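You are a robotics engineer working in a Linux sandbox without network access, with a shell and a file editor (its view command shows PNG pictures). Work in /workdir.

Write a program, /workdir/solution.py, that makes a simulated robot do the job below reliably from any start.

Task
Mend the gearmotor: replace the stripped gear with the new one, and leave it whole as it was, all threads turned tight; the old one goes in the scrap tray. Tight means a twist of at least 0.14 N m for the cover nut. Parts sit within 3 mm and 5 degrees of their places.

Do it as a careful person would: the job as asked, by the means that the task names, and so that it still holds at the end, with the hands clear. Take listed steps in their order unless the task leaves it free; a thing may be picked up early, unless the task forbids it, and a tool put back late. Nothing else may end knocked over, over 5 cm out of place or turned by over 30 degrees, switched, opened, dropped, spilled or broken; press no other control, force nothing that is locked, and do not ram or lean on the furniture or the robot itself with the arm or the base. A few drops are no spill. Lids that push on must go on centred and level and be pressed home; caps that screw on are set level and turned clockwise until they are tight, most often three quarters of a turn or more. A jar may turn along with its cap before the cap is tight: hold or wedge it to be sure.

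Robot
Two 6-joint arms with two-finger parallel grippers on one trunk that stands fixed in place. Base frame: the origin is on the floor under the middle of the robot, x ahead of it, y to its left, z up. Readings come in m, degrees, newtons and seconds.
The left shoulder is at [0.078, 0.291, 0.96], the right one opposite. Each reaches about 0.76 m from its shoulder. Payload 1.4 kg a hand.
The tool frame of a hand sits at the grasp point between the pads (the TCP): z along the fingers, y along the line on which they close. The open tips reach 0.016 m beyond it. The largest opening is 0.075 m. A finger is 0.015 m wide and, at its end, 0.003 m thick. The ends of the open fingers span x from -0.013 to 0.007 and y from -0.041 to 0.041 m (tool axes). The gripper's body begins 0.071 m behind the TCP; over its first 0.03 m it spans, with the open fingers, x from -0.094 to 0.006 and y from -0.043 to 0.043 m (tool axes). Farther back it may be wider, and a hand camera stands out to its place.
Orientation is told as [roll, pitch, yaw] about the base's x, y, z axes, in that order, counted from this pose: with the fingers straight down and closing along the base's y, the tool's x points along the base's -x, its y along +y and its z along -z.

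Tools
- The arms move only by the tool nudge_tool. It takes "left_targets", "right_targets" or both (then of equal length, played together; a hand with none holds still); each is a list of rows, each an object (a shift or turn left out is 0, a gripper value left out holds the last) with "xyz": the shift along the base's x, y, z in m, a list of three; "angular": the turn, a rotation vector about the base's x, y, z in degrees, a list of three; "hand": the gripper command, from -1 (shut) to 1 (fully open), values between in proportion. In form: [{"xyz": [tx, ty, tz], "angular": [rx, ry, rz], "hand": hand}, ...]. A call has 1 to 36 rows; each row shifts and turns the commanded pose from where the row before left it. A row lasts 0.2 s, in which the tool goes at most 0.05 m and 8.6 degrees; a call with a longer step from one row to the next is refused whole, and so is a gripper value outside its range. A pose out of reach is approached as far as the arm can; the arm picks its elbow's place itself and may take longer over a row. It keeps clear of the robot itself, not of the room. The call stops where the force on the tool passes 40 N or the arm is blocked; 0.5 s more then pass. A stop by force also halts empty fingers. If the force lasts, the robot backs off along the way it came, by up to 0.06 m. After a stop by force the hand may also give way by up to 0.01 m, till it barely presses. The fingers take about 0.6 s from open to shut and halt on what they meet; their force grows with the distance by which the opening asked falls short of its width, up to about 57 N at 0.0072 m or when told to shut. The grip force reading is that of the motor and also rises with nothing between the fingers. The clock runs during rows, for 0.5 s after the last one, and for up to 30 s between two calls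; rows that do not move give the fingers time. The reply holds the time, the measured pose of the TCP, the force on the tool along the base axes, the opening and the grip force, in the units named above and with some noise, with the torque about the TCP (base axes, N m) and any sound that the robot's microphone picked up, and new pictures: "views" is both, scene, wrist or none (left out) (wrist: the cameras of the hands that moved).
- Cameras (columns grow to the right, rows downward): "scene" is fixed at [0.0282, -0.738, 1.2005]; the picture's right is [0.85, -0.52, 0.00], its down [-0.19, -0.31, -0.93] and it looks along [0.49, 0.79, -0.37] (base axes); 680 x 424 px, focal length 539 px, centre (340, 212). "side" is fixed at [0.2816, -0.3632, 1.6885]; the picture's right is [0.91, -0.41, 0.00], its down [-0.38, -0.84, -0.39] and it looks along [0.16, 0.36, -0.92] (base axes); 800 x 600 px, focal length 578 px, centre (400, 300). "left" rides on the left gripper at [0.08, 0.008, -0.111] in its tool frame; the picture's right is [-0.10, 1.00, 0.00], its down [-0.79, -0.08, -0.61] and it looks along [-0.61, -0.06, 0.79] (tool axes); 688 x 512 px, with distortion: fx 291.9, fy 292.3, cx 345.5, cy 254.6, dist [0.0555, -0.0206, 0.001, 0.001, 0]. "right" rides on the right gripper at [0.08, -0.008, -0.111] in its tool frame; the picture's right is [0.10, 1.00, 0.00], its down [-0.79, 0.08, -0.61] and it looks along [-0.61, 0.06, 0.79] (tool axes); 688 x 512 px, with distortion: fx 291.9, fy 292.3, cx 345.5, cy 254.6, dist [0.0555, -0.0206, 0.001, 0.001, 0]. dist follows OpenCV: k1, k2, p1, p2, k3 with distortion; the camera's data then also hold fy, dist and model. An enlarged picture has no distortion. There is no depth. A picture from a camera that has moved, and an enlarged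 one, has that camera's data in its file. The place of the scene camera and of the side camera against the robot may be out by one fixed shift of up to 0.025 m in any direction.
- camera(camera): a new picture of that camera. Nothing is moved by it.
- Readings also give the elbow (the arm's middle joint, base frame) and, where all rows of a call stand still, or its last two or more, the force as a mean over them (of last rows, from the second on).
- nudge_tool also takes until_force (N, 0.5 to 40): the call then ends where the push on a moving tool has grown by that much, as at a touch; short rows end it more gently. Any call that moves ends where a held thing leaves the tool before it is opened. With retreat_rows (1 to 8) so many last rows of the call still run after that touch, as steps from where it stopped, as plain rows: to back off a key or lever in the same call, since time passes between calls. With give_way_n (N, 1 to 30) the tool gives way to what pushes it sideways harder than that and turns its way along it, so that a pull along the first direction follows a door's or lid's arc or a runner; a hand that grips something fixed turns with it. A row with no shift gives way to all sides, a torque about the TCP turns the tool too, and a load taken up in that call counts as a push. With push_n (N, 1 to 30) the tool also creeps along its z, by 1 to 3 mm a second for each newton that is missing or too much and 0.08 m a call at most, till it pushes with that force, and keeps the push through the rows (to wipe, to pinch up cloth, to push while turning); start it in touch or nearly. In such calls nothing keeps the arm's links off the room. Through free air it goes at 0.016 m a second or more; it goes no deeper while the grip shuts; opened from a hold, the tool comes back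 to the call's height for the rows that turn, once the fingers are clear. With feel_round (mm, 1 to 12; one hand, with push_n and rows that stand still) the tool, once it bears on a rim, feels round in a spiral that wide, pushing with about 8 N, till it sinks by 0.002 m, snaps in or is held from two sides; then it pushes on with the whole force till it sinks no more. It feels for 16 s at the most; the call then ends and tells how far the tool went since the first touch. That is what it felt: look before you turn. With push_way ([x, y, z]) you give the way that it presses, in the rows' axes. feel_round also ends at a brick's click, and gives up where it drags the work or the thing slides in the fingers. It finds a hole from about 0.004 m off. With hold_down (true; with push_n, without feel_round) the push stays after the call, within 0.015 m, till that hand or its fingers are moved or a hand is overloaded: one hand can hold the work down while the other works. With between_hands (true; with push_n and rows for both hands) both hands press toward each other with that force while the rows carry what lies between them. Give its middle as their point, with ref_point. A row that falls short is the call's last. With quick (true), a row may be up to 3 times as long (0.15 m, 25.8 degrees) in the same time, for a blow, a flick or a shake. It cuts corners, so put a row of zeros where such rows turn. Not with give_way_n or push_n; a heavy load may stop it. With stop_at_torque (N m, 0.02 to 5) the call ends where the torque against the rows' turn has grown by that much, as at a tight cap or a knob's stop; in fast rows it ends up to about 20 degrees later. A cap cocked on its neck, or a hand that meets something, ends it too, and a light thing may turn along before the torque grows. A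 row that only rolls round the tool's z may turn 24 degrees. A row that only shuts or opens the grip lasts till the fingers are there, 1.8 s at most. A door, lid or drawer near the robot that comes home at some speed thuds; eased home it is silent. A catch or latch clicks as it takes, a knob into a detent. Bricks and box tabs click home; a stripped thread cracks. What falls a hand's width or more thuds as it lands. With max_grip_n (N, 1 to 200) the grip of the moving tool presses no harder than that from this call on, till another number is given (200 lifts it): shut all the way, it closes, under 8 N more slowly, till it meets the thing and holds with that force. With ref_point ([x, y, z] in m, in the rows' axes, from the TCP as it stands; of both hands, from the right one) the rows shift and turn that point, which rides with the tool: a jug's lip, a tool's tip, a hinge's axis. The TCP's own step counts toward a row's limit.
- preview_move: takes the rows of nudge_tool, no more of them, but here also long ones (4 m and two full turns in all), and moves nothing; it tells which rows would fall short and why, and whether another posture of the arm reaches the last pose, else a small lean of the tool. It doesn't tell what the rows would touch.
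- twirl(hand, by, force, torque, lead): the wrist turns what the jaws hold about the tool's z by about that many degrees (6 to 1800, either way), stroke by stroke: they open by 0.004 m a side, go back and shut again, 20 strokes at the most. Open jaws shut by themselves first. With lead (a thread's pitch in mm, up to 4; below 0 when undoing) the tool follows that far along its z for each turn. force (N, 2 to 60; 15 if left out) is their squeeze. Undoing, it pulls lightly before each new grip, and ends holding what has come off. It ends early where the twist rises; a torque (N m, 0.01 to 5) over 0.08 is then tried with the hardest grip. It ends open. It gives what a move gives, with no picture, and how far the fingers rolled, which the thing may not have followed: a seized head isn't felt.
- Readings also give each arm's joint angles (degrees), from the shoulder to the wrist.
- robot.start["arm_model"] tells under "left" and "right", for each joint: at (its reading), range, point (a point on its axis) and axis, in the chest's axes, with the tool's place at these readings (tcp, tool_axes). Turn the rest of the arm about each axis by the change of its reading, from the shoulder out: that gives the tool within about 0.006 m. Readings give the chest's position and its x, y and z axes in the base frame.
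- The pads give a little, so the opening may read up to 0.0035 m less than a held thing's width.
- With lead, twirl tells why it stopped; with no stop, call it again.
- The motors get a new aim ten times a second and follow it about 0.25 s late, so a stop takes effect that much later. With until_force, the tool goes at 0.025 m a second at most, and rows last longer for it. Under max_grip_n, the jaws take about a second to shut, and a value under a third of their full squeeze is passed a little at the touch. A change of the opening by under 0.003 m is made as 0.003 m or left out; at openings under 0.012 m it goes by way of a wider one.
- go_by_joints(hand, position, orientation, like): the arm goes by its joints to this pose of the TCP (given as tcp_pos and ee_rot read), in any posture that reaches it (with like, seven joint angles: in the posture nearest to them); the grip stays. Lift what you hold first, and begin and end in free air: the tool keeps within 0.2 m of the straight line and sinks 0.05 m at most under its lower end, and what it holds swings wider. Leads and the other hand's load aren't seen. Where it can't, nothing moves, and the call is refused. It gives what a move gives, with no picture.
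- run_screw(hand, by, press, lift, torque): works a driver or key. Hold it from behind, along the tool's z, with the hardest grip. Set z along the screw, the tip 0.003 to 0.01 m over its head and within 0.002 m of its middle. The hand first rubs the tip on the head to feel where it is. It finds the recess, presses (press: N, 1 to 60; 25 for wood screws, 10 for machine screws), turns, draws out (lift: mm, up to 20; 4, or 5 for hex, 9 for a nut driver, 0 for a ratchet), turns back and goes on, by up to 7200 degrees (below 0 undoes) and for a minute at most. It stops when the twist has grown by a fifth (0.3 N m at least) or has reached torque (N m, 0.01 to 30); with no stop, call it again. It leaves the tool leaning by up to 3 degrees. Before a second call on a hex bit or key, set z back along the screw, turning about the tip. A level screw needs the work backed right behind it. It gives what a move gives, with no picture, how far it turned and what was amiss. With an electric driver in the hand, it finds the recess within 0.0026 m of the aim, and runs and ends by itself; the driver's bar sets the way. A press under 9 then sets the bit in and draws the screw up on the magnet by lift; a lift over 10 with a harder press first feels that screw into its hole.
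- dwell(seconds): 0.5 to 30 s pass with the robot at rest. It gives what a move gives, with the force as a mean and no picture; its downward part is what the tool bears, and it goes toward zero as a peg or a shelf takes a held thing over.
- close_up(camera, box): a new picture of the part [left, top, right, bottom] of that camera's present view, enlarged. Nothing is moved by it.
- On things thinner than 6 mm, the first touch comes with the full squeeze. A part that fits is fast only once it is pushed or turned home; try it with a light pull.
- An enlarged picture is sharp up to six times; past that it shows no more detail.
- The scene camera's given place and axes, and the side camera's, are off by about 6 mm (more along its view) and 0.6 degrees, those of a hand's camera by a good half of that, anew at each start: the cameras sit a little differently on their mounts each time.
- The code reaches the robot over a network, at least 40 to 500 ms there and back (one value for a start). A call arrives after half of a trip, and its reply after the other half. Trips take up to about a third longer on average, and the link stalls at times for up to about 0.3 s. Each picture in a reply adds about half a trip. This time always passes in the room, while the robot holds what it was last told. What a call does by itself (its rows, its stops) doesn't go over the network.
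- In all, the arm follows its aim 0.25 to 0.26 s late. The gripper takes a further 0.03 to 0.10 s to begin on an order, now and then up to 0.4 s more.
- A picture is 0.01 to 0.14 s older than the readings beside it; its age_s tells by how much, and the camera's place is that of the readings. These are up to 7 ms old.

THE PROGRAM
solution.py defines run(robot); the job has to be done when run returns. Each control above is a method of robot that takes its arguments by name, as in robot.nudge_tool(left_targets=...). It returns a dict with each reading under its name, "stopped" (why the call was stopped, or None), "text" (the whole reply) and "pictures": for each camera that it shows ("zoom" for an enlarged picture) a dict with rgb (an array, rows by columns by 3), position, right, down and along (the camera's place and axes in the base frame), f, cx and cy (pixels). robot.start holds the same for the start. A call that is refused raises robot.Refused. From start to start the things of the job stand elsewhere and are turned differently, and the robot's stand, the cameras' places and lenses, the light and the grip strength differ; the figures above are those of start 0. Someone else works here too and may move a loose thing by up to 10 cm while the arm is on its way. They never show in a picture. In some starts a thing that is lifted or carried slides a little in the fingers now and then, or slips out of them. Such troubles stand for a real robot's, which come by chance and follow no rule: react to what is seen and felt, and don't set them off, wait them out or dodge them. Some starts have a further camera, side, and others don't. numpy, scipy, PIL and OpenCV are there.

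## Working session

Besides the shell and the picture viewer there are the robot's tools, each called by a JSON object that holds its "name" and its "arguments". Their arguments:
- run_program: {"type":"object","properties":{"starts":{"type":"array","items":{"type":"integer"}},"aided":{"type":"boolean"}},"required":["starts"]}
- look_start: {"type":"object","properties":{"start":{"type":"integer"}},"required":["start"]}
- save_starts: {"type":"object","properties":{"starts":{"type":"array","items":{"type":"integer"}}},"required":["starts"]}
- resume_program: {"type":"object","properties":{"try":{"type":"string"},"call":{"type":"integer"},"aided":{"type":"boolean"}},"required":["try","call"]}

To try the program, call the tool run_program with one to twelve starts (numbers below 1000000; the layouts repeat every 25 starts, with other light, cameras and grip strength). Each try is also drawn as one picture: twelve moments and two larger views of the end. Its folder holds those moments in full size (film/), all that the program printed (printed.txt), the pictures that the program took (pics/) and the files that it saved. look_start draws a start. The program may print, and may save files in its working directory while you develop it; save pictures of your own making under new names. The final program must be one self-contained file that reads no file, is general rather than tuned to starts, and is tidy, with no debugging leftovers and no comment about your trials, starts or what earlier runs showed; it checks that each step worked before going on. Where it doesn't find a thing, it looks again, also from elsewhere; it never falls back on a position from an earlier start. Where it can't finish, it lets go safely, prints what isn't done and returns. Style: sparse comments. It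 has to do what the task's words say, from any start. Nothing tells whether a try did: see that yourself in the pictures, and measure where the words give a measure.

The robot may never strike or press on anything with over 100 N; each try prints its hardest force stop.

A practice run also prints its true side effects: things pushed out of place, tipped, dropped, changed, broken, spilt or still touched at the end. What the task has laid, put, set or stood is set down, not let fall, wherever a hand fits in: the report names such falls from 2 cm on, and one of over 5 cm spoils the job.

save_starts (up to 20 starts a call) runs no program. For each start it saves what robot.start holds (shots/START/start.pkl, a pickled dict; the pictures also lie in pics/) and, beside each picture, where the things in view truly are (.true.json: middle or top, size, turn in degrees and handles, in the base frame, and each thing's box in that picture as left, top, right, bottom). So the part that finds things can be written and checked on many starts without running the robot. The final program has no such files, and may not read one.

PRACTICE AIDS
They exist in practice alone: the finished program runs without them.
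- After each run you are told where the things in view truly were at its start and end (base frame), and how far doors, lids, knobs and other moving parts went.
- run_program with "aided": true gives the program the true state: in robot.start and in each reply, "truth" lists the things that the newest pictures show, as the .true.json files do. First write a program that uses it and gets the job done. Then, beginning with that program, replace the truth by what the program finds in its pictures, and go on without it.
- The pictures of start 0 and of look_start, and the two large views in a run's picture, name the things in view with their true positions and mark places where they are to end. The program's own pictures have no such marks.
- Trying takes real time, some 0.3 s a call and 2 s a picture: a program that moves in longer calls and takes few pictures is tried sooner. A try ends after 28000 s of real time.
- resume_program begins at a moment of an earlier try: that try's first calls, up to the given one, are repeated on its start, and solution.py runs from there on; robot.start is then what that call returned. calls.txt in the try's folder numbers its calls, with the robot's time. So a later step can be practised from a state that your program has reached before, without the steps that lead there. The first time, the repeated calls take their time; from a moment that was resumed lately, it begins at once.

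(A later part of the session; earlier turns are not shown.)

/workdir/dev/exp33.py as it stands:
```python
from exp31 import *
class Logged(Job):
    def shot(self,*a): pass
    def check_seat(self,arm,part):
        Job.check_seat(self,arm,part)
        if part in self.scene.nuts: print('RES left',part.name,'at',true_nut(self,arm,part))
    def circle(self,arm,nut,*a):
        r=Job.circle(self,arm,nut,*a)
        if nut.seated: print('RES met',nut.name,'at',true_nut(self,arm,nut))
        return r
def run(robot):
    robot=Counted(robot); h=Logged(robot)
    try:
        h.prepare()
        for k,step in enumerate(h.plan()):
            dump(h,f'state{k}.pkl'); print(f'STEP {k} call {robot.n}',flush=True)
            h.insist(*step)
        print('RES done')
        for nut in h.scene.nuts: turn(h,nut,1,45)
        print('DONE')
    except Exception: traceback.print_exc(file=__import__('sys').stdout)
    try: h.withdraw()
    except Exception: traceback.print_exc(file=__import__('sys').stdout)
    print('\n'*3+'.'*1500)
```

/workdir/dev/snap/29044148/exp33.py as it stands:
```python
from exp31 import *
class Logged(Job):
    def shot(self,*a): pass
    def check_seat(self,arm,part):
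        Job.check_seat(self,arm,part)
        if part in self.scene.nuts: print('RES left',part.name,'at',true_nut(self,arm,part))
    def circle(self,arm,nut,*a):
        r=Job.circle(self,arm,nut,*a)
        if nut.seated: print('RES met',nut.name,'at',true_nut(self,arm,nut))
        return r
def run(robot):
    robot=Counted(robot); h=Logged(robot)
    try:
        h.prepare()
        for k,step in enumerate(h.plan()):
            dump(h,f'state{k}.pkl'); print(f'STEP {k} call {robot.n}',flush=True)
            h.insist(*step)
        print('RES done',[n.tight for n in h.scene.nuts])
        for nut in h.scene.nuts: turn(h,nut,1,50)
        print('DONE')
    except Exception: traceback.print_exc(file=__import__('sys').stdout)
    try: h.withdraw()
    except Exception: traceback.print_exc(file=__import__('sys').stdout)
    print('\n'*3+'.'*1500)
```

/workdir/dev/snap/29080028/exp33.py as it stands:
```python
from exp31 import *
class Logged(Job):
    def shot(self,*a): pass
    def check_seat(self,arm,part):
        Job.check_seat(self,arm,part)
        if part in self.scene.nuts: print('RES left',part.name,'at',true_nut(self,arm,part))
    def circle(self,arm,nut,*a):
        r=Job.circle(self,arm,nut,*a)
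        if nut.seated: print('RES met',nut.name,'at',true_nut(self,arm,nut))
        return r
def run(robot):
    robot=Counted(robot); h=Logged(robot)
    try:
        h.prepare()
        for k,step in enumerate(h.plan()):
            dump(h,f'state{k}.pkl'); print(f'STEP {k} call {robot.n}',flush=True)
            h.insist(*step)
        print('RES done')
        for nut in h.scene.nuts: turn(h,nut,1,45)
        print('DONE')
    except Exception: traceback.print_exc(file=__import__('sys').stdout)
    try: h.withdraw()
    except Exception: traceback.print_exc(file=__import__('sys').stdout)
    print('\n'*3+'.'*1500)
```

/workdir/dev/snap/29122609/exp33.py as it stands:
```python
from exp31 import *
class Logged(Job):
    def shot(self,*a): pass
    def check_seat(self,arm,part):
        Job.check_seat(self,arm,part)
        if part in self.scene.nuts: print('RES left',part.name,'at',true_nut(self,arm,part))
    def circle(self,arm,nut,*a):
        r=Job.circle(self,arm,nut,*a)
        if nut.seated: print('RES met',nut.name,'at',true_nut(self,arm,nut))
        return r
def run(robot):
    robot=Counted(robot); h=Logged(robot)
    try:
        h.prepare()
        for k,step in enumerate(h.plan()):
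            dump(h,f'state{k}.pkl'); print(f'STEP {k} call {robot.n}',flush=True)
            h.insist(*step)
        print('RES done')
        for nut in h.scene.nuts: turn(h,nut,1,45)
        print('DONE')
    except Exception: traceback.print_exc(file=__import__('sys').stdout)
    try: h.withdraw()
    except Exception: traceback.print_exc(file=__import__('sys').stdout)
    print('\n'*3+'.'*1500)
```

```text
............................................................................................................................................................................................................................................................................................................................................................................................................................................................................................................................................................................................................................................................................................................................................................................................................................................................................................................................................................................................................................................................................................................................................................................................................................................................................................................................................................................................................................................................................................................................................................

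start 364: the program ran to its end; ended at 1605 s after 878 calls; force stops 0; side effects: none; picture: runs/055_start364/film.png
truly, at the start (base frame, m): new gear middle [0.402, 0.024, 0.747], turned 26.0 degrees; black gear middle [0.51, 0.211, 0.807], turned -90.0 degrees; blue gear middle [0.51, 0.185, 0.814], turned -90.0 degrees; gold gear middle [0.51, 0.158, 0.821], turned -90.0 degrees; output gear middle [0.51, 0.129, 0.839], turned -90.0 degrees; gear cover plate middle [0.51, 0.18, 0.841], turned -90.0 degrees; cover nut middle [0.51, 0.278, 0.845], turned -90.0 degrees; cover nut middle [0.51, 0.082, 0.845], turned -90.0 degrees; stripped gear middle [0.51, 0.237, 0.8], turned -90.0 degrees; scrap tray top [0.51, -0.2, 0.744], turned -90.0 degrees; scrap tray middle [0.51, -0.2, 0.757], turned -90.0 degrees
truly, at the end (base frame, m): new gear middle [0.51, 0.237, 0.8], turned -36.0 degrees; black gear middle [0.51, 0.211, 0.807], turned -83.0 degrees; blue gear middle [0.51, 0.185, 0.814], turned -88.0 degrees; gold gear middle [0.51, 0.158, 0.821], turned 17.0 degrees; output gear middle [0.51, 0.129, 0.839], turned -91.0 degrees; gear cover plate middle [0.51, 0.18, 0.841], turned -90.0 degrees; cover nut middle [0.51, 0.278, 0.845], turned -162.0 degrees; cover nut middle [0.51, 0.082, 0.845], turned -61.0 degrees; stripped gear middle [0.507, -0.206, 0.751], turned -39.0 degrees; scrap tray top [0.51, -0.2, 0.744], turned -90.0 degrees; scrap tray middle [0.51, -0.2, 0.757], turned -90.0 degrees
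 -1.49 -0.06] [-0.23 -0.19 -0.08] [  -2.   50.   54.   83.  100. -105.]
   fix left True  0.91 maha 1.1 dtool [1.27 0.4  0.82] [ 0.12 -0.32 -0.02] [ -4.  50.  55.  83.  81. 103.]
   stroke left 10 -107 103
RES met first nut at -179.0
RES first nut undo idle -0.01 start -179.0 -0.30@-178.0 -0.27@-177.0 -0.16@-177.0 -0.15@-176.0 -0.20@-176.0 -0.29@-173.0 -0.25@-168.0 -0.25@-163.0 end -162.0
   choose second nut l20:0.45 l30:0.60 l40:0.55 r40:-0.05
   fix left True  0.88 maha 1.0 dtool [ 0.6   1.05 -0.69] [ 0.15 -0.04  0.11] [-25.  38.  78.  39.  90.  -1.]
   fix left True  0.89 maha 1.4 dtool [-1.22  0.25  0.01] [-0.01  0.32 -0.1 ] [-31.  55.  45.  75. 119. -74.]
   fix left True  0.85 maha 1.9 dtool [-0.82  1.45 -1.4 ] [0.29 0.32 0.15] [-19.  58.  40.  79.  61.  73.]
   stroke left 30 -95 45
RES met second nut at -77.0
RES second nut undo idle -0.01 start -77.0 -0.34@-76.0 -0.29@-75.0 -0.16@-74.0 -0.16@-73.0 -0.11@-73.0 -0.25@-72.0 -0.27@-71.0 -0.31@-66.0 -0.31@-61.0 end -61.0
DONE



.........................................................................................................................................................................................................................................................................................................................................................................................................................................................................................................................................................................................................................................................................................................................................................................................................................................................................................................................................................................................................................................................................................................................................................................................................................................................................................................................................................................................................................................................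...................................................................................................

start 365: the program ran to its end; ended at 1607 s after 935 calls; force stops 0; side effects: none; picture: runs/055_start365/film.png
truly, at the start (base frame, m): new gear middle [0.446, 0.024, 0.747], turned 9.0 degrees; black gear middle [0.51, 0.111, 0.807], turned -90.0 degrees; blue gear middle [0.51, 0.085, 0.814], turned -90.0 degrees; gold gear middle [0.51, 0.058, 0.821], turned -90.0 degrees; output gear middle [0.51, 0.029, 0.839], turned -90.0 degrees; gear cover plate middle [0.51, 0.08, 0.841], turned -90.0 degrees; cover nut middle [0.51, 0.178, 0.845], turned -90.0 degrees; cover nut middle [0.51, -0.018, 0.845], turned -90.0 degrees; stripped gear middle [0.51, 0.137, 0.8], turned -90.0 degrees; scrap tray top [0.536, -0.174, 0.744], turned -61.0 degrees; scrap tray middle [0.536, -0.174, 0.757], turned -61.0 degrees
truly, at the end (base frame, m): new gear middle [0.51, 0.137, 0.8], turned 9.0 degrees; black gear middle [0.51, 0.111, 0.807], turned -83.0 degrees; blue gear middle [0.51, 0.085, 0.814], turned -84.0 degrees; gold gear middle [0.51, 0.057, 0.821], turned 105.0 degrees; output gear middle [0.51, 0.029, 0.839], turned -105.0 degrees; gear cover plate middle [0.51, 0.081, 0.841], turned -90.0 degrees; cover nut middle [0.51, 0.178, 0.845], turned 176.0 degrees; cover nut middle [0.51, -0.018, 0.845], turned -143.0 degrees; stripped gear middle [0.54, -0.176, 0.751], turned -23.0 degrees; scrap tray top [0.536, -0.174, 0.744], turned -61.0 degrees; scrap tray middle [0.536, -0.174, 0.757], turned -61.0 degrees
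83 maha 3.6 dtool [ 0.51 -2.16  2.08] [-0.36 -0.31 -0.22] [ -15.   46.   61.   75.  100. -110.]
   fix left True  0.83 maha 2.5 dtool [2.01 0.19 1.03] [ 0.11 -0.53  0.16] [-17.  47.  59.  77.  81. 113.]
   stroke left 10 -125 95
RES met first nut at 164.0
RES first nut undo idle -0.02 start 164.0 -0.16@165.0 -0.06@165.0 -0.18@166.0 -0.29@166.0 -0.32@171.0 -0.24@176.0 end 176.0
   choose second nut l30:0.30 l40:0.35 r30:0.35 r40:0.35
   fix left True  0.86 maha 2.9 dtool [ 0.48  2.23 -2.68] [0.41 0.13 0.21] [-36.  36.  87.  16.  90.  -0.]
   fix left True  0.87 maha 2.8 dtool [ 0.54  0.75 -1.66] [ 0.12  0.16 -0.11] [-45.  60.  39.  66. 129. -70.]
   fix left True  0.81 maha 1.0 dtool [ 0.42  0.72 -1.05] [ 0.15 -0.02  0.05] [-27.  58.  43.  63.  52.  67.]
   stroke left 40 -101 29
RES met second nut at -149.0
RES second nut undo idle -0.02 start -149.0 -0.19@-149.0 -0.15@-148.0 -0.17@-148.0 -0.03@-147.0 -0.13@-147.0 -0.30@-146.0 -0.26@-145.0 -0.24@-144.0 -0.15@-143.0 end -143.0
DONE



.........................................................................................................................................................................................................................................................................................................................................................................................................................................................................................................................................................................................................................................................................................................................................................................................................................................................................................................................................................................................................................................................................................................................................................................................................................................................................................................................................................................................................................................................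...................................................................................................

start 366: the program ran to its end; ended at 1387 s after 853 calls; force stops 0; side effects: none; picture: runs/055_start366/film.png
truly, at the start (base frame, m): new gear middle [0.472, -0.338, 0.751], turned 100.0 degrees; black gear middle [0.51, -0.211, 0.807], turned -135.0 degrees; blue gear middle [0.491, -0.23, 0.814], turned -135.0 degrees; gold gear middle [0.472, -0.249, 0.821], turned -135.0 degrees; output gear middle [0.452, -0.269, 0.839], turned -135.0 degrees; gear cover plate middle [0.488, -0.233, 0.841], turned -135.0 degrees; cover nut middle [0.557, -0.164, 0.845], turned -135.0 degrees; cover nut middle [0.419, -0.302, 0.845], turned -135.0 degrees; stripped gear middle [0.528, -0.193, 0.8], turned -135.0 degrees; scrap tray top [0.219, -0.502, 0.744], turned -135.0 degrees; scrap tray middle [0.219, -0.502, 0.757], turned -135.0 degrees
truly, at the end (base frame, m): new gear middle [0.528, -0.193, 0.8], turned -179.0 degrees; black gear middle [0.51, -0.211, 0.807], turned -132.0 degrees; blue gear middle [0.491, -0.23, 0.814], turned -142.0 degrees; gold gear middle [0.472, -0.249, 0.821], turned 157.0 degrees; output gear middle [0.452, -0.269, 0.839], turned -135.0 degrees; gear cover plate middle [0.487, -0.233, 0.841], turned -135.0 degrees; cover nut middle [0.557, -0.164, 0.845], turned 155.0 degrees; cover nut middle [0.419, -0.302, 0.845], turned -108.0 degrees; stripped gear middle [0.217, -0.5, 0.751], turned 75.0 degrees; scrap tray top [0.219, -0.502, 0.744], turned -135.0 degrees; scrap tray middle [0.219, -0.502, 0.757], turned -135.0 degrees; leaflet middle [0.649, -0.478, 0.873], turned -149.0 degrees
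ue  0.87 maha 5.6 dtool [-1.11 -1.17 -0.03] [-0.27  0.17  0.29] [ 13.  59.  37.  78. 112. -82.]
   fix right True  0.89 maha 2.4 dtool [-0.65 -0.17 -1.84] [ 0.1   0.29 -0.1 ] [18. 59. 37. 78. 72. 82.]
   stroke right 20 -64 96
RES met first nut at 142.0
RES first nut undo idle 0.00 start 142.0 -0.19@143.0 -0.18@144.0 -0.13@144.0 -0.08@144.0 -0.13@144.0 -0.24@145.0 -0.21@150.0 -0.21@155.0 end 155.0
   choose second nut r0:1.90 r10:1.65 r20:1.40 r30:1.15 r40:0.90
   fix right True  0.89 maha 1.8 dtool [0.83 1.2  0.12] [ 0.16 -0.21  0.22] [-1. 28. 91. 57. 91. -0.]
   fix right True  0.9 maha 0.9 dtool [1.39 0.05 0.28] [-0.08 -0.26  0.09] [   6.   17.  108.   53.   92. -108.]
   fix right True  0.93 maha 1.6 dtool [1.03 0.64 1.04] [ 0.18 -0.28 -0.15] [ -7.  16. 109.  52.  91. 108.]
   stroke right 0 -115 115
RES met second nut at -120.0
RES second nut undo idle -0.02 start -120.0 -0.10@-119.0 -0.14@-119.0 -0.08@-119.0 -0.14@-119.0 -0.26@-118.0 -0.27@-113.0 -0.19@-108.0 end -108.0
DONE



.........................................................................................................................................................................................................................................................................................................................................................................................................................................................................................................................................................................................................................................................................................................................................................................................................................................................................................................................................................................................................................................................................................................................................................................................................................................................................................................................................................................................................................................................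...................................................................................................

start 367: the program ran to its end; ended at 1322 s after 774 calls; force stops 0; side effects: none; picture: runs/055_start367/film.png
truly, at the start (base frame, m): new gear middle [0.452, -0.302, 0.747], turned 170.0 degrees; black gear middle [0.475, -0.176, 0.807], turned -135.0 degrees; blue gear middle [0.456, -0.195, 0.814], turned -135.0 degrees; gold gear middle [0.437, -0.214, 0.821], turned -135.0 degrees; output gear middle [0.416, -0.234, 0.839], turned -135.0 degrees; gear cover plate middle [0.453, -0.198, 0.841], turned -135.0 degrees; cover nut middle [0.522, -0.129, 0.845], turned -135.0 degrees; cover nut middle [0.383, -0.267, 0.845], turned -135.0 degrees; stripped gear middle [0.493, -0.158, 0.8], turned -135.0 degrees; scrap tray top [0.184, -0.467, 0.744], turned -135.0 degrees; leaflet middle [0.544, -0.46, 0.873], turned -129.0 degrees; scrap tray middle [0.184, -0.467, 0.757], turned -135.0 degrees
truly, at the end (base frame, m): new gear middle [0.493, -0.158, 0.8], turned -115.0 degrees; black gear middle [0.475, -0.176, 0.807], turned 156.0 degrees; blue gear middle [0.456, -0.195, 0.814], turned 163.0 degrees; gold gear middle [0.436, -0.214, 0.821], turned -139.0 degrees; output gear middle [0.416, -0.234, 0.839], turned -135.0 degrees; gear cover plate middle [0.452, -0.198, 0.841], turned -135.0 degrees; cover nut middle [0.522, -0.129, 0.845], turned -90.0 degrees; cover nut middle [0.383, -0.267, 0.845], turned 85.0 degrees; stripped gear middle [0.182, -0.492, 0.751], turned 164.0 degrees; scrap tray top [0.184, -0.467, 0.744], turned -135.0 degrees; scrap tray middle [0.184, -0.467, 0.757], turned -135.0 degrees; leaflet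 middle [0.544, -0.46, 0.873], turned -129.0 degrees
right True  0.89 maha 2.1 dtool [ 0.5  -1.62  0.26] [-0.3  -0.12  0.08] [ 21.  55.  43.  80. 102. -89.]
   fix right True  0.89 maha 1.4 dtool [-0.49  1.67 -0.11] [0.22 0.05 0.14] [19. 55. 46. 80. 82. 99.]
   stroke right 10 -79 111
RES met first nut at -104.0
RES first nut undo idle -0.00 start -104.0 -0.23@-104.0 -0.20@-103.0 -0.12@-103.0 -0.23@-103.0 -0.33@-100.0 -0.29@-95.0 -0.27@-90.0 end -90.0
   choose second nut r0:2.00 r10:1.65 r20:1.40 r30:1.15 r40:0.80
   fix right True  0.86 maha 0.4 dtool [-0.11  0.32  0.02] [ 0.06 -0.01  0.01] [ 5. 23. 99. 57. 91. -0.]
   fix right True  0.86 maha 1.8 dtool [ 0.7  -0.02 -0.41] [-0.14 -0.06  0.12] [  12.   11.  115.   53.   91. -113.]
   fix right True  0.92 maha 1.0 dtool [1.04 0.25 0.31] [ 0.09 -0.22 -0.15] [ -1.  10. 116.  53.  91. 113.]
   stroke right 0 -114 126
RES met second nut at 71.0
RES second nut undo idle -0.02 start 71.0 -0.23@71.0 -0.24@72.0 -0.12@73.0 -0.11@73.0 -0.18@74.0 -0.30@75.0 -0.27@80.0 -0.24@85.0 end 85.0
DONE



....................................................................................................................................................................................................................................................................................................................................................................................................................................................................................................................................................................................................................................................................................................................................................................................................................................................................................................................................................................................................................................................................................................................................................................................................................................................................................................................................................................................................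........................................................................................................................................................

start 369: the program ran to its end; ended at 1366 s after 866 calls; force stops 0; side effects: none; picture: runs/055_start369/film.png
truly, at the start (base frame, m): new gear middle [0.436, 0.145, 0.747], turned -44.0 degrees; black gear middle [0.51, 0.161, 0.807], turned -90.0 degrees; blue gear middle [0.51, 0.135, 0.814], turned -90.0 degrees; gold gear middle [0.51, 0.108, 0.821], turned -90.0 degrees; output gear middle [0.51, 0.079, 0.839], turned -90.0 degrees; gear cover plate middle [0.51, 0.13, 0.841], turned -90.0 degrees; cover nut middle [0.51, 0.228, 0.845], turned -90.0 degrees; cover nut middle [0.51, 0.032, 0.845], turned -90.0 degrees; stripped gear middle [0.51, 0.187, 0.8], turned -90.0 degrees; scrap tray top [0.551, -0.093, 0.744], turned -51.0 degrees; scrap tray middle [0.551, -0.093, 0.757], turned -51.0 degrees
truly, at the end (base frame, m): new gear middle [0.51, 0.187, 0.8], turned -14.0 degrees; black gear middle [0.51, 0.161, 0.807], turned -83.0 degrees; blue gear middle [0.51, 0.135, 0.814], turned -149.0 degrees; gold gear middle [0.51, 0.107, 0.821], turned -83.0 degrees; output gear middle [0.51, 0.079, 0.839], turned -91.0 degrees; gear cover plate middle [0.51, 0.129, 0.841], turned -90.0 degrees; cover nut middle [0.51, 0.228, 0.845], turned 180.0 degrees; cover nut middle [0.51, 0.032, 0.845], turned -59.0 degrees; stripped gear middle [0.56, -0.096, 0.751], turned -137.0 degrees; scrap tray top [0.551, -0.093, 0.744], turned -51.0 degrees
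rue  0.89 maha 2.0 dtool [ 0.75 -1.22  1.45] [-0.17 -0.29 -0.15] [  -7.   46.   61.   78.   99. -110.]
   fix left True  0.88 maha 1.0 dtool [1.31 0.87 1.19] [ 0.11 -0.35  0.11] [ -9.  47.  59.  79.  79. 108.]
   stroke left 10 -118 102
RES met first nut at 168.0
RES first nut undo idle 0.00 start 168.0 -0.11@168.0 -0.12@169.0 -0.25@169.0 -0.37@170.0 -0.30@175.0 -0.24@180.0 end 180.0
   choose second nut l20:0.20 l30:0.50 l40:0.50 r30:0.15 r40:0.30
   fix left True  0.85 maha 2.1 dtool [ 0.62  1.5  -1.74] [0.19 0.06 0.25] [-30.  41.  75.  36.  88.  -0.]
   fix left True  0.83 maha 11.0 dtool [-1.18  0.07  0.06] [-0.35  0.55 -0.14] [-36.  57.  42.  71. 117. -68.]
   fix left True  0.91 maha 1.5 dtool [ 0.08  1.24 -0.46] [0.22 0.04 0.09] [-24.  58.  41.  72.  61.  67.]
   stroke left 30 -95 35
RES met second nut at -63.0
RES second nut undo idle 0.01 start -63.0 -0.10@-63.0 -0.14@-62.0 -0.18@-62.0 -0.29@-61.0 -0.29@-61.0 -0.21@-60.0 -0.16@-59.0 -0.05@-59.0 -0.05@-59.0 end -59.0
DONE



.........................................................................................................................................................................................................................................................................................................................................................................................................................................................................................................................................................................................................................................................................................................................................................................................................................................................................................................................................................................................................................................................................................................................................................................................................................................................................................................................................................................................................................................................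...................................................................................................

start 373: the program ran to its end; ended at 1445 s after 884 calls; force stops 0; side effects: none; picture: runs/055_start373/film.png
truly, at the start (base frame, m): new gear middle [0.45, -0.101, 0.752], turned 2.0 degrees; black gear middle [0.51, 0.061, 0.807], turned -90.0 degrees; blue gear middle [0.51, 0.035, 0.814], turned -90.0 degrees; gold gear middle [0.51, 0.008, 0.821], turned -90.0 degrees; output gear middle [0.51, -0.021, 0.839], turned -90.0 degrees; gear cover plate middle [0.51, 0.03, 0.841], turned -90.0 degrees; cover nut middle [0.51, 0.128, 0.845], turned -90.0 degrees; cover nut middle [0.51, -0.068, 0.845], turned -90.0 degrees; stripped gear middle [0.51, 0.087, 0.8], turned -90.0 degrees; scrap tray top [0.51, -0.35, 0.744], turned -90.0 degrees; scrap tray middle [0.51, -0.35, 0.757], turned -90.0 degrees
truly, at the end (base frame, m): new gear middle [0.51, 0.087, 0.8], turned -75.0 degrees; black gear middle [0.51, 0.061, 0.807], turned -27.0 degrees; blue gear middle [0.51, 0.035, 0.814], turned -47.0 degrees; gold gear middle [0.51, 0.007, 0.821], turned -155.0 degrees; output gear middle [0.51, -0.021, 0.839], turned -60.0 degrees; gear cover plate middle [0.511, 0.031, 0.841], turned -90.0 degrees; cover nut middle [0.51, 0.128, 0.845], turned -141.0 degrees; cover nut middle [0.51, -0.068, 0.845], turned 171.0 degrees; stripped gear middle [0.513, -0.355, 0.751], turned -107.0 degrees; scrap tray top [0.51, -0.35, 0.744], turned -90.0 degrees; scrap tray middle [0.51, -0.35, 0.757], turned -90.0 degrees
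28  1.17] [-0.45 -0.23 -0.03] [ -19.   53.   48.   81.   99. -104.]
   fix left True  0.81 maha 1.5 dtool [1.33 1.2  0.9 ] [ 0.16 -0.33  0.11] [-22.  54.  47.  82.  80.  98.]
   stroke left 10 -120 85
RES met first nut at -148.0
RES first nut undo idle -0.01 start -148.0 -0.18@-147.0 -0.28@-147.0 -0.39@-146.0 -0.42@-144.0 -0.35@-143.0 -0.26@-142.0 -0.16@-142.0 -0.16@-142.0 -0.30@-141.0 end -141.0
   choose second nut l40:0.00 r20:0.70 r30:0.75 r40:0.60
   fix right True  0.82 maha 7.3 dtool [-0.41 -0.91  0.78] [-0.1   0.13 -0.03] [28. 35. 83. 32. 88.  1.]
   fix right True  0.94 maha 0.4 dtool [0.39 0.46 0.96] [ 0.07 -0.16  0.02] [ 22.  56.  43.  75. 118. -78.]
   fix right True  0.88 maha 0.5 dtool [ 0.16  0.72 -0.6 ] [ 0.09 -0.03  0.04] [34. 57. 43. 76. 58. 80.]
   stroke right 30 -47 103
RES met second nut at 165.0
RES second nut undo idle -0.02 start 165.0 -0.20@166.0 -0.31@166.0 -0.35@167.0 -0.30@168.0 -0.25@169.0 -0.12@170.0 -0.12@170.0 -0.21@170.0 -0.34@171.0 end 171.0
DONE



.........................................................................................................................................................................................................................................................................................................................................................................................................................................................................................................................................................................................................................................................................................................................................................................................................................................................................................................................................................................................................................................................................................................................................................................................................................................................................................................................................................................................................................................................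...................................................................................................

start 352: the program ran to its end; ended at 1603 s after 901 calls; force stops 0; side effects: none; picture: runs/055_start352/film.png
truly, at the start (base frame, m): new gear middle [0.344, -0.148, 0.75], turned -134.0 degrees; black gear middle [0.41, 0.161, 0.807], turned -90.0 degrees; blue gear middle [0.41, 0.135, 0.814], turned -90.0 degrees; gold gear middle [0.41, 0.108, 0.821], turned -90.0 degrees; output gear middle [0.41, 0.079, 0.839], turned -90.0 degrees; gear cover plate middle [0.41, 0.13, 0.841], turned -90.0 degrees; cover nut middle [0.41, 0.228, 0.845], turned -90.0 degrees; cover nut middle [0.41, 0.032, 0.845], turned -90.0 degrees; stripped gear middle [0.41, 0.187, 0.8], turned -90.0 degrees; scrap tray top [0.41, -0.25, 0.744], turned -90.0 degrees; scrap tray middle [0.41, -0.25, 0.757], turned -90.0 degrees; leaflet middle [0.7, 0.147, 0.873], turned -107.0 degrees
truly, at the end (base frame, m): new gear middle [0.41, 0.187, 0.8], turned -85.0 degrees; black gear middle [0.41, 0.161, 0.807], turned -87.0 degrees; blue gear middle [0.41, 0.135, 0.814], turned -157.0 degrees; gold gear middle [0.41, 0.108, 0.821], turned -85.0 degrees; output gear middle [0.41, 0.079, 0.839], turned -90.0 degrees; gear cover plate middle [0.409, 0.13, 0.841], turned -90.0 degrees; cover nut middle [0.41, 0.228, 0.845], turned -24.0 degrees; cover nut middle [0.41, 0.032, 0.845], turned -77.0 degrees; stripped gear middle [0.408, -0.249, 0.751], turned -23.0 degrees; scrap tray top [0.41, -0.25, 0.744], turned -90.0 degrees; scrap tray middle [0.41, -0.25, 0.757], turned -90.0 degrees
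7.  107.   54.   90. -113.]
   fix left True  0.9 maha 1.0 dtool [0.72 0.24 0.12] [ 0.08 -0.13  0.09] [-18.  18. 106.  56.  89. 108.]
   stroke left 0 -127 108
RES met first nut at -40.0
RES first nut undo idle -0.00 start -40.0 -0.17@-39.0 -0.07@-39.0 -0.02@-39.0 -0.16@-39.0 -0.25@-38.0 -0.31@-34.0 -0.22@-29.0 -0.19@-24.0 end -24.0
   choose second nut l0:1.90 l10:1.65 l20:1.40 l30:1.15 l40:0.90 r0:0.15 r10:1.70 r20:1.35 r30:1.00 r40:0.80
   fix left True  0.93 maha 0.8 dtool [ 0.2   0.94 -0.73] [0.2  0.03 0.13] [-38.  50.  54.  74.  89.  -1.]
   fix left True  0.88 maha 0.2 dtool [ 0.37 -0.13  0.04] [-0.   -0.11 -0.02] [ -32.   35.   80.   63.   90. -110.]
   fix left True  0.85 maha 0.3 dtool [ 0.51  0.37 -0.47] [ 0.07 -0.06  0.01] [-43.  36.  79.  64.  89. 109.]
   stroke left 0 -152 78
RES met second nut at -81.0
RES second nut undo idle -0.02 start -81.0 -0.10@-81.0 -0.19@-81.0 -0.27@-80.0 -0.21@-79.0 -0.21@-79.0 -0.05@-78.0 -0.06@-78.0 -0.16@-78.0 -0.26@-77.0 end -77.0
DONE



.........................................................................................................................................................................................................................................................................................................................................................................................................................................................................................................................................................................................................................................................................................................................................................................................................................................................................................................................................................................................................................................................................................................................................................................................................................................................................................................................................................................................................................................................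...................................................................................................

start 356: the program ran to its end; ended at 1241 s after 804 calls; force stops 0; side effects: none; picture: runs/055_start356/film.png
truly, at the start (base frame, m): new gear middle [0.582, 0.218, 0.747], turned -110.0 degrees; black gear middle [0.51, 0.261, 0.807], turned -90.0 degrees; blue gear middle [0.51, 0.235, 0.814], turned -90.0 degrees; gold gear middle [0.51, 0.208, 0.821], turned -90.0 degrees; output gear middle [0.51, 0.179, 0.839], turned -90.0 degrees; gear cover plate middle [0.51, 0.23, 0.841], turned -90.0 degrees; cover nut middle [0.51, 0.328, 0.845], turned -90.0 degrees; cover nut middle [0.51, 0.132, 0.845], turned -90.0 degrees; stripped gear middle [0.51, 0.287, 0.8], turned -90.0 degrees; scrap tray top [0.51, -0.15, 0.744], turned -90.0 degrees; scrap tray middle [0.51, -0.15, 0.757], turned -90.0 degrees
truly, at the end (base frame, m): new gear middle [0.51, 0.287, 0.8], turned -20.0 degrees; black gear middle [0.51, 0.261, 0.807], turned -88.0 degrees; blue gear middle [0.51, 0.235, 0.814], turned -164.0 degrees; gold gear middle [0.51, 0.207, 0.821], turned -88.0 degrees; output gear middle [0.51, 0.179, 0.839], turned -90.0 degrees; gear cover plate middle [0.509, 0.23, 0.841], turned -90.0 degrees; cover nut middle [0.51, 0.328, 0.845], turned -134.0 degrees; cover nut middle [0.51, 0.132, 0.845], turned -110.0 degrees; stripped gear middle [0.513, -0.149, 0.751], turned -28.0 degrees; scrap tray top [0.51, -0.15, 0.744], turned -90.0 degrees; scrap tray middle [0.51, -0.15, 0.757], turned -90.0 degrees
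.  0.]
   fix left True  0.89 maha 1.1 dtool [ 1.61 -0.66  0.38] [-0.08 -0.37 -0.08] [   4.   45.   63.   76.  100. -111.]
   fix left True  0.89 maha 1.4 dtool [1.17 1.09 0.18] [ 0.21 -0.25  0.1 ] [  2.  45.  63.  77.  82. 112.]
   stroke left 10 -110 115
RES met first nut at -149.0
RES first nut undo idle -0.01 start -149.0 -0.21@-149.0 -0.18@-148.0 -0.17@-148.0 -0.30@-147.0 -0.36@-144.0 -0.36@-139.0 -0.27@-134.0 end -134.0
   choose second nut l0:-0.15 l10:1.20 l20:1.10 l30:0.90 l40:0.70
   fix left True  0.88 maha 1.2 dtool [-0.7   1.5  -0.41] [0.21 0.23 0.13] [-21.  52.  50.  69.  91.  -1.]
   fix left True  0.84 maha 2.1 dtool [-0.02 -1.89  1.18] [-0.2  -0.16 -0.23] [ -19.   54.   46.   82.  101. -100.]
   fix left True  0.89 maha 2.6 dtool [ 0.92  1.88 -1.6 ] [ 0.3  -0.04  0.13] [-21.  54.  48.  81.  81.  92.]
   stroke left 10 -115 75
RES met second nut at -125.0
RES second nut undo idle -0.01 start -125.0 -0.33@-124.0 -0.37@-120.0 -0.28@-115.0 -0.26@-110.0 end -110.0
DONE



.........................................................................................................................................................................................................................................................................................................................................................................................................................................................................................................................................................................................................................................................................................................................................................................................................................................................................................................................................................................................................................................................................................................................................................................................................................................................................................................................................................................................................................................................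...................................................................................................

start 371: the program ran to its end; ended at 1634 s after 797 calls; force stops 0; side effects: none; picture: runs/055_start371/film.png
truly, at the start (base frame, m): new gear middle [0.381, -0.06, 0.747], turned -61.0 degrees; black gear middle [0.46, 0.111, 0.807], turned -90.0 degrees; blue gear middle [0.46, 0.085, 0.814], turned -90.0 degrees; gold gear middle [0.46, 0.058, 0.821], turned -90.0 degrees; output gear middle [0.46, 0.029, 0.839], turned -90.0 degrees; gear cover plate middle [0.46, 0.08, 0.841], turned -90.0 degrees; cover nut middle [0.46, 0.178, 0.845], turned -90.0 degrees; cover nut middle [0.46, -0.018, 0.845], turned -90.0 degrees; stripped gear middle [0.46, 0.137, 0.8], turned -90.0 degrees; scrap tray top [0.503, -0.143, 0.744], turned 147.0 degrees; scrap tray middle [0.503, -0.143, 0.757], turned 147.0 degrees
truly, at the end (base frame, m): new gear middle [0.46, 0.137, 0.8], turned -90.0 degrees; black gear middle [0.46, 0.111, 0.807], turned -84.0 degrees; blue gear middle [0.46, 0.085, 0.814], turned -92.0 degrees; gold gear middle [0.46, 0.057, 0.821], turned -94.0 degrees; output gear middle [0.46, 0.029, 0.839], turned 165.0 degrees; gear cover plate middle [0.46, 0.08, 0.841], turned -90.0 degrees; cover nut middle [0.46, 0.178, 0.845], turned -64.0 degrees; cover nut middle [0.46, -0.018, 0.845], turned -157.0 degrees; stripped gear middle [0.507, -0.155, 0.751], turned -139.0 degrees; scrap tray top [0.503, -0.143, 0.744], turned 147.0 degrees; scrap tray middle [0.503, -0.143, 0.757], turned 147.0 degrees
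 -0.36  0.9 ] [-0.05 -0.1  -0.12] [ -12.   31.   87.   62.   91. -110.]
   fix left True  0.87 maha 0.7 dtool [ 0.64 -0.11 -0.28] [-0.05 -0.08  0.05] [-22.  31.  87.  62.  90. 109.]
   stroke left 0 -132 98
RES met first nut at -79.0
RES first nut undo idle 0.01 start -79.0 -0.21@-78.0 -0.14@-78.0 -0.17@-77.0 -0.24@-77.0 -0.36@-74.0 -0.31@-69.0 -0.27@-64.0 end -64.0
   choose second nut l20:0.75 l30:0.75 l40:0.60 r0:0.00 r10:1.60 r20:1.15 r30:1.00 r40:0.75
   fix right True  0.86 maha 1.9 dtool [ 0.11 -0.87  0.91] [-0.03  0.01 -0.16] [36. 51. 51. 64. 90. -0.]
   fix right True  0.84 maha 0.4 dtool [0.88 0.36 0.28] [ 0.06 -0.22  0.04] [  37.   53.   47.   80.   99. -109.]
   fix right True  0.9 maha 0.8 dtool [-0.13  0.73 -0.83] [ 0.1   0.06 -0.02] [ 35.  53.  48.  80.  80. 109.]
   stroke right 10 -70 150
RES met second nut at -170.0
RES second nut undo idle 0.00 start -170.0 -0.22@-169.0 -0.20@-169.0 -0.10@-168.0 -0.16@-168.0 -0.40@-167.0 -0.33@-163.0 -0.27@-157.0 end -157.0
DONE



.........................................................................................................................................................................................................................................................................................................................................................................................................................................................................................................................................................................................................................................................................................................................................................................................................................................................................................................................................................................................................................................................................................................................................................................................................................................................................................................................................................................................................................................................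...................................................................................................
```

```bash
cd /workdir; cat solution.py; grep -n "^==\|Trouble\|^STEP" runs/055_start361/printed.txt | tail -40; echo; sed -n '/^STEP 13 /,$p' runs/055_start361/printed.txt | grep -v 'sight .* met 0\.[0-3]' | cut -c1-210 | head -120
```

```text
import sys
sys.path.insert(0,'/workdir/dev/snap/29122609')
from exp33 import run
230:== remove second nut at 188.6
261:STEP 2 call 147
262:== remove cover at 326.2
275:STEP 3 call 168
276:== remove output gear at 361.0
289:STEP 4 call 187
290:== remove gold gear at 391.9
303:STEP 5 call 206
304:== remove blue gear at 422.5
317:STEP 6 call 225
318:== remove black gear at 454.3
331:STEP 7 call 244
332:== scrap stripped gear at 485.6
362:Trouble: the stripped gear is not where it was.
450:STEP 8 call 336
451:== refit new gear at 633.4
488:STEP 9 call 378
489:== refit black gear at 707.4
506:STEP 10 call 400
507:== refit blue gear at 742.0
523:STEP 11 call 422
524:== refit gold gear at 776.6
542:STEP 12 call 446
543:== refit output gear at 815.0
560:STEP 13 call 469
561:== refit cover at 848.5
580:Trouble: the cover would not go down.
612:Trouble: the cover would not go down.
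615:Trouble: there is no free place for the cover.
616:Trouble: there is no free place for the cover.
617:Trouble: there is no free place for the cover.
618:Trouble: there is no free place for the cover.
619:Trouble: there is no free place for the cover.
620:Trouble: there is no free place for the cover.
621:Trouble: there is no free place for the cover.
622:Trouble: there is no free place for the cover.
623:Trouble: there is no free place for the cover.
624:Trouble: there is no free place for the cover.
640:    raise Trouble(f'there is no free place for the {part.name}')
641:arm.Trouble: there is no free place for the cover

STEP 13 call 469
== refit cover at 848.5
   choose cover l0:1.42 l0:1.69 l10:1.65 l10:1.41 l20:1.60 l30:1.55 l40:1.26
   choose cover l0:1.42 l0:1.69 l10:1.65 l10:1.41 l20:1.60 l30:1.55 l40:1.50
   fix left True  0.71 maha 4.2 dtool [ 0.63 -0.29  0.63] [-0.   -0.06 -0.33] [ -7.  25.  97.  58.  88. -99.]
   sight cover met 0.88 d [ 1.07  1.51  0.4  -0.51 -0.75  0.77]
   colour 1.0
   fix left True  0.69 maha 4.4 dtool [ 1.21 -0.87  0.68] [-0.11 -0.17 -0.22] [  -7.   36.  105.   39.   88. -100.]
   sight cover met 0.73 d [-1.38 -0.6   0.5  -0.03  0.08 -0.12]
  863.2 l at cover [-25.28 -79.65   9.74] w 19.7 F [-0.8  0.   0.9] T [0.05 0.03 0.04] 
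  864.6 l gripped [-25.38 -79.39   9.73] w 7.3 F [-1.7 -0.3  0.7] T [ 0.08 -0.04 -0.02] 
   fix left True  0.84 maha 2.8 dtool [ 0.47  1.11 -0.85] [ 0.31 -0.06 -0.13] [  -9.   45.   51.   84.   89. -101.]
   fix left True  0.88 maha 10.6 dtool [-0.39 -0.34  2.91] [-0.06 -0.22  0.09] [  -9.   44.   64.   72.   88. -101.]
   sight cover met 0.85 d [-0.36 -0.17  0.42  0.08  0.35  0.5 ]
  878.7 l pushed -8.1 [  0.4   -0.81 109.  ] w 7.3 F [0.3 0.  1.5] T [-0.09 -0.05 -0.01] 
  880.5 l waggle 9.7 by 0: 15.2 [  0.99  -0.49 108.19] w 7.3 F [-0.3 -0.1  4.7] T [0.17 0.02 0.  ] 
  895.1 l waggle 9.7 by 1.5: 15.5 [  1.34   1.94 108.37] w 7.3 F [-0.3 -0.4  3.2] T [ 0.05  0.01 -0.01] 
  909.7 l waggle 9.7 by -2.5: 15.4 [  1.42   1.93 108.15] w 7.3 F [ 0.3 -0.4  4.7] T [ 0.17  0.06 -0.02] 
  924.4 l waggle 9.7 by 3: 15.3 [  1.32   1.04 108.05] w 7.3 F [-0.9 -0.1  2.8] T [ 0.04  0.04 -0.04] 
  939.0 l waggle 9.7 by -2: 15.4 [  1.63   1.69 108.14] w 7.3 F [0.7 0.1 3.7] T [ 0.07  0.   -0.02] 
Trouble: the cover would not go down.
   fix left True  0.74 maha 2.3 dtool [-0.53 -0.01  0.41] [ 0.15 -0.   -0.35] [  -9.   26.   93.   61.   88. -100.]
   bare 0.02 15 of 723
   fix left True  0.58 maha 1.8 dtool [-0.32 -0.3  -0.39] [ 0.06  0.03 -0.32] [ -2.  22.  99.  59.  88. -65.]
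   bare 0.06 14 of 708
   fix left True  0.8 maha 1.3 dtool [ 0.72 -0.07  1.6 ] [ 0.05 -0.27 -0.09] [ 14.  37.  76.  67.  88. -18.]
   bare 0.07 10 of 708
   fix left True  0.71 maha 1.2 dtool [0.42 0.65 1.1 ] [ 0.15 -0.18  0.09] [ 22.  46.  61.  73.  88. -10.]
   bare 0.04 13 of 708
  961.1 l down 5 [-262.57  -58.85    1.76] w 7.3 F [ 0.4 -0.7  2.8] T [ 0.01  0.02 -0.04] 
   choose cover l0:1.69 l10:1.42
   choose cover l0:1.40 l0:1.69 l10:1.65 l10:1.42 l20:1.60 l30:1.55 l40:1.50
   fix left True  0.76 maha 0.9 dtool [-0.54 -0.3   0.33] [-0.04  0.11 -0.04] [ 22.  46.  63.  71.  88. -10.]
   sight cover met 0.87 d [ 1.05  0.27  0.55 -0.15 -0.27 -0.35]
   colour 1.0
   sight cover met 0.72 d [ 0.09 -0.12  0.62  0.13  0.11  0.09]
  975.6 l at cover [-261.    -60.17    9.3 ] w 19.2 F [-1.8 -0.9  0.7] T [-0.01  0.01  0.04] 
  977.0 l gripped [-261.05  -60.06    9.42] w 7.3 F [-0.2  0.1  0.9] T [-0.02  0.03 -0.03] 
   fix left True  0.79 maha 9.8 dtool [ 0.6   1.87 -4.56] [0.45 0.33 0.11] [  -9.   45.   50.   84.   88. -101.]
   fix left True  0.89 maha 13.8 dtool [ 0.73 -0.39  3.91] [-0.17 -0.36 -0.06] [  -9.   44.   63.   72.   88. -101.]
   sight cover met 0.83 d [0.25 0.63 0.4  0.13 0.26 0.28]
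  992.3 l pushed 0.4 [  1.97   1.2  116.73] w 7.3 F [-2.4  1.1  1.4] T [-0.09 -0.01 -0.01] 
  994.9 l pushed 0.3 [  3.11   1.44 116.63] w 7.3 F [1.4 0.3 2.8] T [-0.17  0.05 -0.04] 
 1002.3 l spiral 0.3 [  3.13   2.02 116.39] w 7.3 F [ 1.4 -0.3  3.5] T [-0.16  0.02 -0.03] 
   fix left True  0.88 maha 0.9 dtool [0.1  0.1  0.26] [ 0.01 -0.01 -0.01] [  -9.   44.   65.   71.   88. -101.]
   sight cover met 0.83 d [ 0.2  -0.02  0.39  0.07 -0.14  0.12]
 1009.9 l pushed -9.4 [ -0.36  -1.02 107.66] w 7.3 F [0.9 0.  1.1] T [ 0.06 -0.01  0.01] 
 1011.7 l waggle 9.7 by 0: 14.3 [ -0.62  -0.85 107.28] w 7.3 F [ 1.6 -1.2  5.3] T [0.26 0.05 0.02] 
 1026.3 l waggle 9.7 by 1.5: 14.1 [  0.63   1.63 107.04] w 7.3 F [1.2 0.  5.1] T [ 0.21  0.05 -0.02] 
 1040.9 l waggle 9.7 by -2.5: 14.5 [  0.87   2.87 107.31] w 7.3 F [2.2 0.1 6.2] T [ 0.06  0.02 -0.05] 
 1055.5 l waggle 9.7 by 3: 14.4 [  1.36   0.94 107.01] w 7.3 F [0.4 0.3 1.4] T [ 0.    0.03 -0.03] 
 1070.1 l waggle 9.7 by -2: 14.6 [  1.42   1.14 107.32] w 7.3 F [0.7 0.9 2.3] T [ 0.02  0.01 -0.05] 
Trouble: the cover would not go down.
   bare 0.04 14 of 708
   bare 0.09 11 of 708
Trouble: there is no free place for the cover.
Trouble: there is no free place for the cover.
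Trouble: there is no free place for the cover.
Trouble: there is no free place for the cover.
Trouble: there is no free place for the cover.
Trouble: there is no free place for the cover.
Trouble: there is no free place for the cover.
Trouble: there is no free place for the cover.
Trouble: there is no free place for the cover.
Trouble: there is no free place for the cover.
Traceback (most recent call last):
  File "/workdir/dev/snap/29122609/exp33.py", line 17, in run
    h.insist(*step)
    ~~~~~~~~^^^^^^^
  File "/workdir/dev/snap/29122609/job.py", line 333, in insist
    raise Lost(f'the {part.name} could not be dealt with')
arm.Lost: the cover could not be dealt with
Traceback (most recent call last):
  File "/workdir/dev/snap/29122609/exp33.py", line 22, in run
    try: h.withdraw()
         ~~~~~~~~~~^^
  File "/workdir/dev/snap/29122609/job.py", line 355, in withdraw
    self.put_aside(arm, [(arm, arm.hold)], arm.load[:3, 3])
    ~~~~~~~~~~~~~~^^^^^^^^^^^^^^^^^^^^^^^^^^^^^^^^^^^^^^^^^
  File "/workdir/dev/snap/29122609/hands.py", line 397, in put_aside
    raise Trouble(f'there is no free place for the {part.name}')
arm.Trouble: there is no free place for the cover



..................................................................................................................................................................................................................
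```

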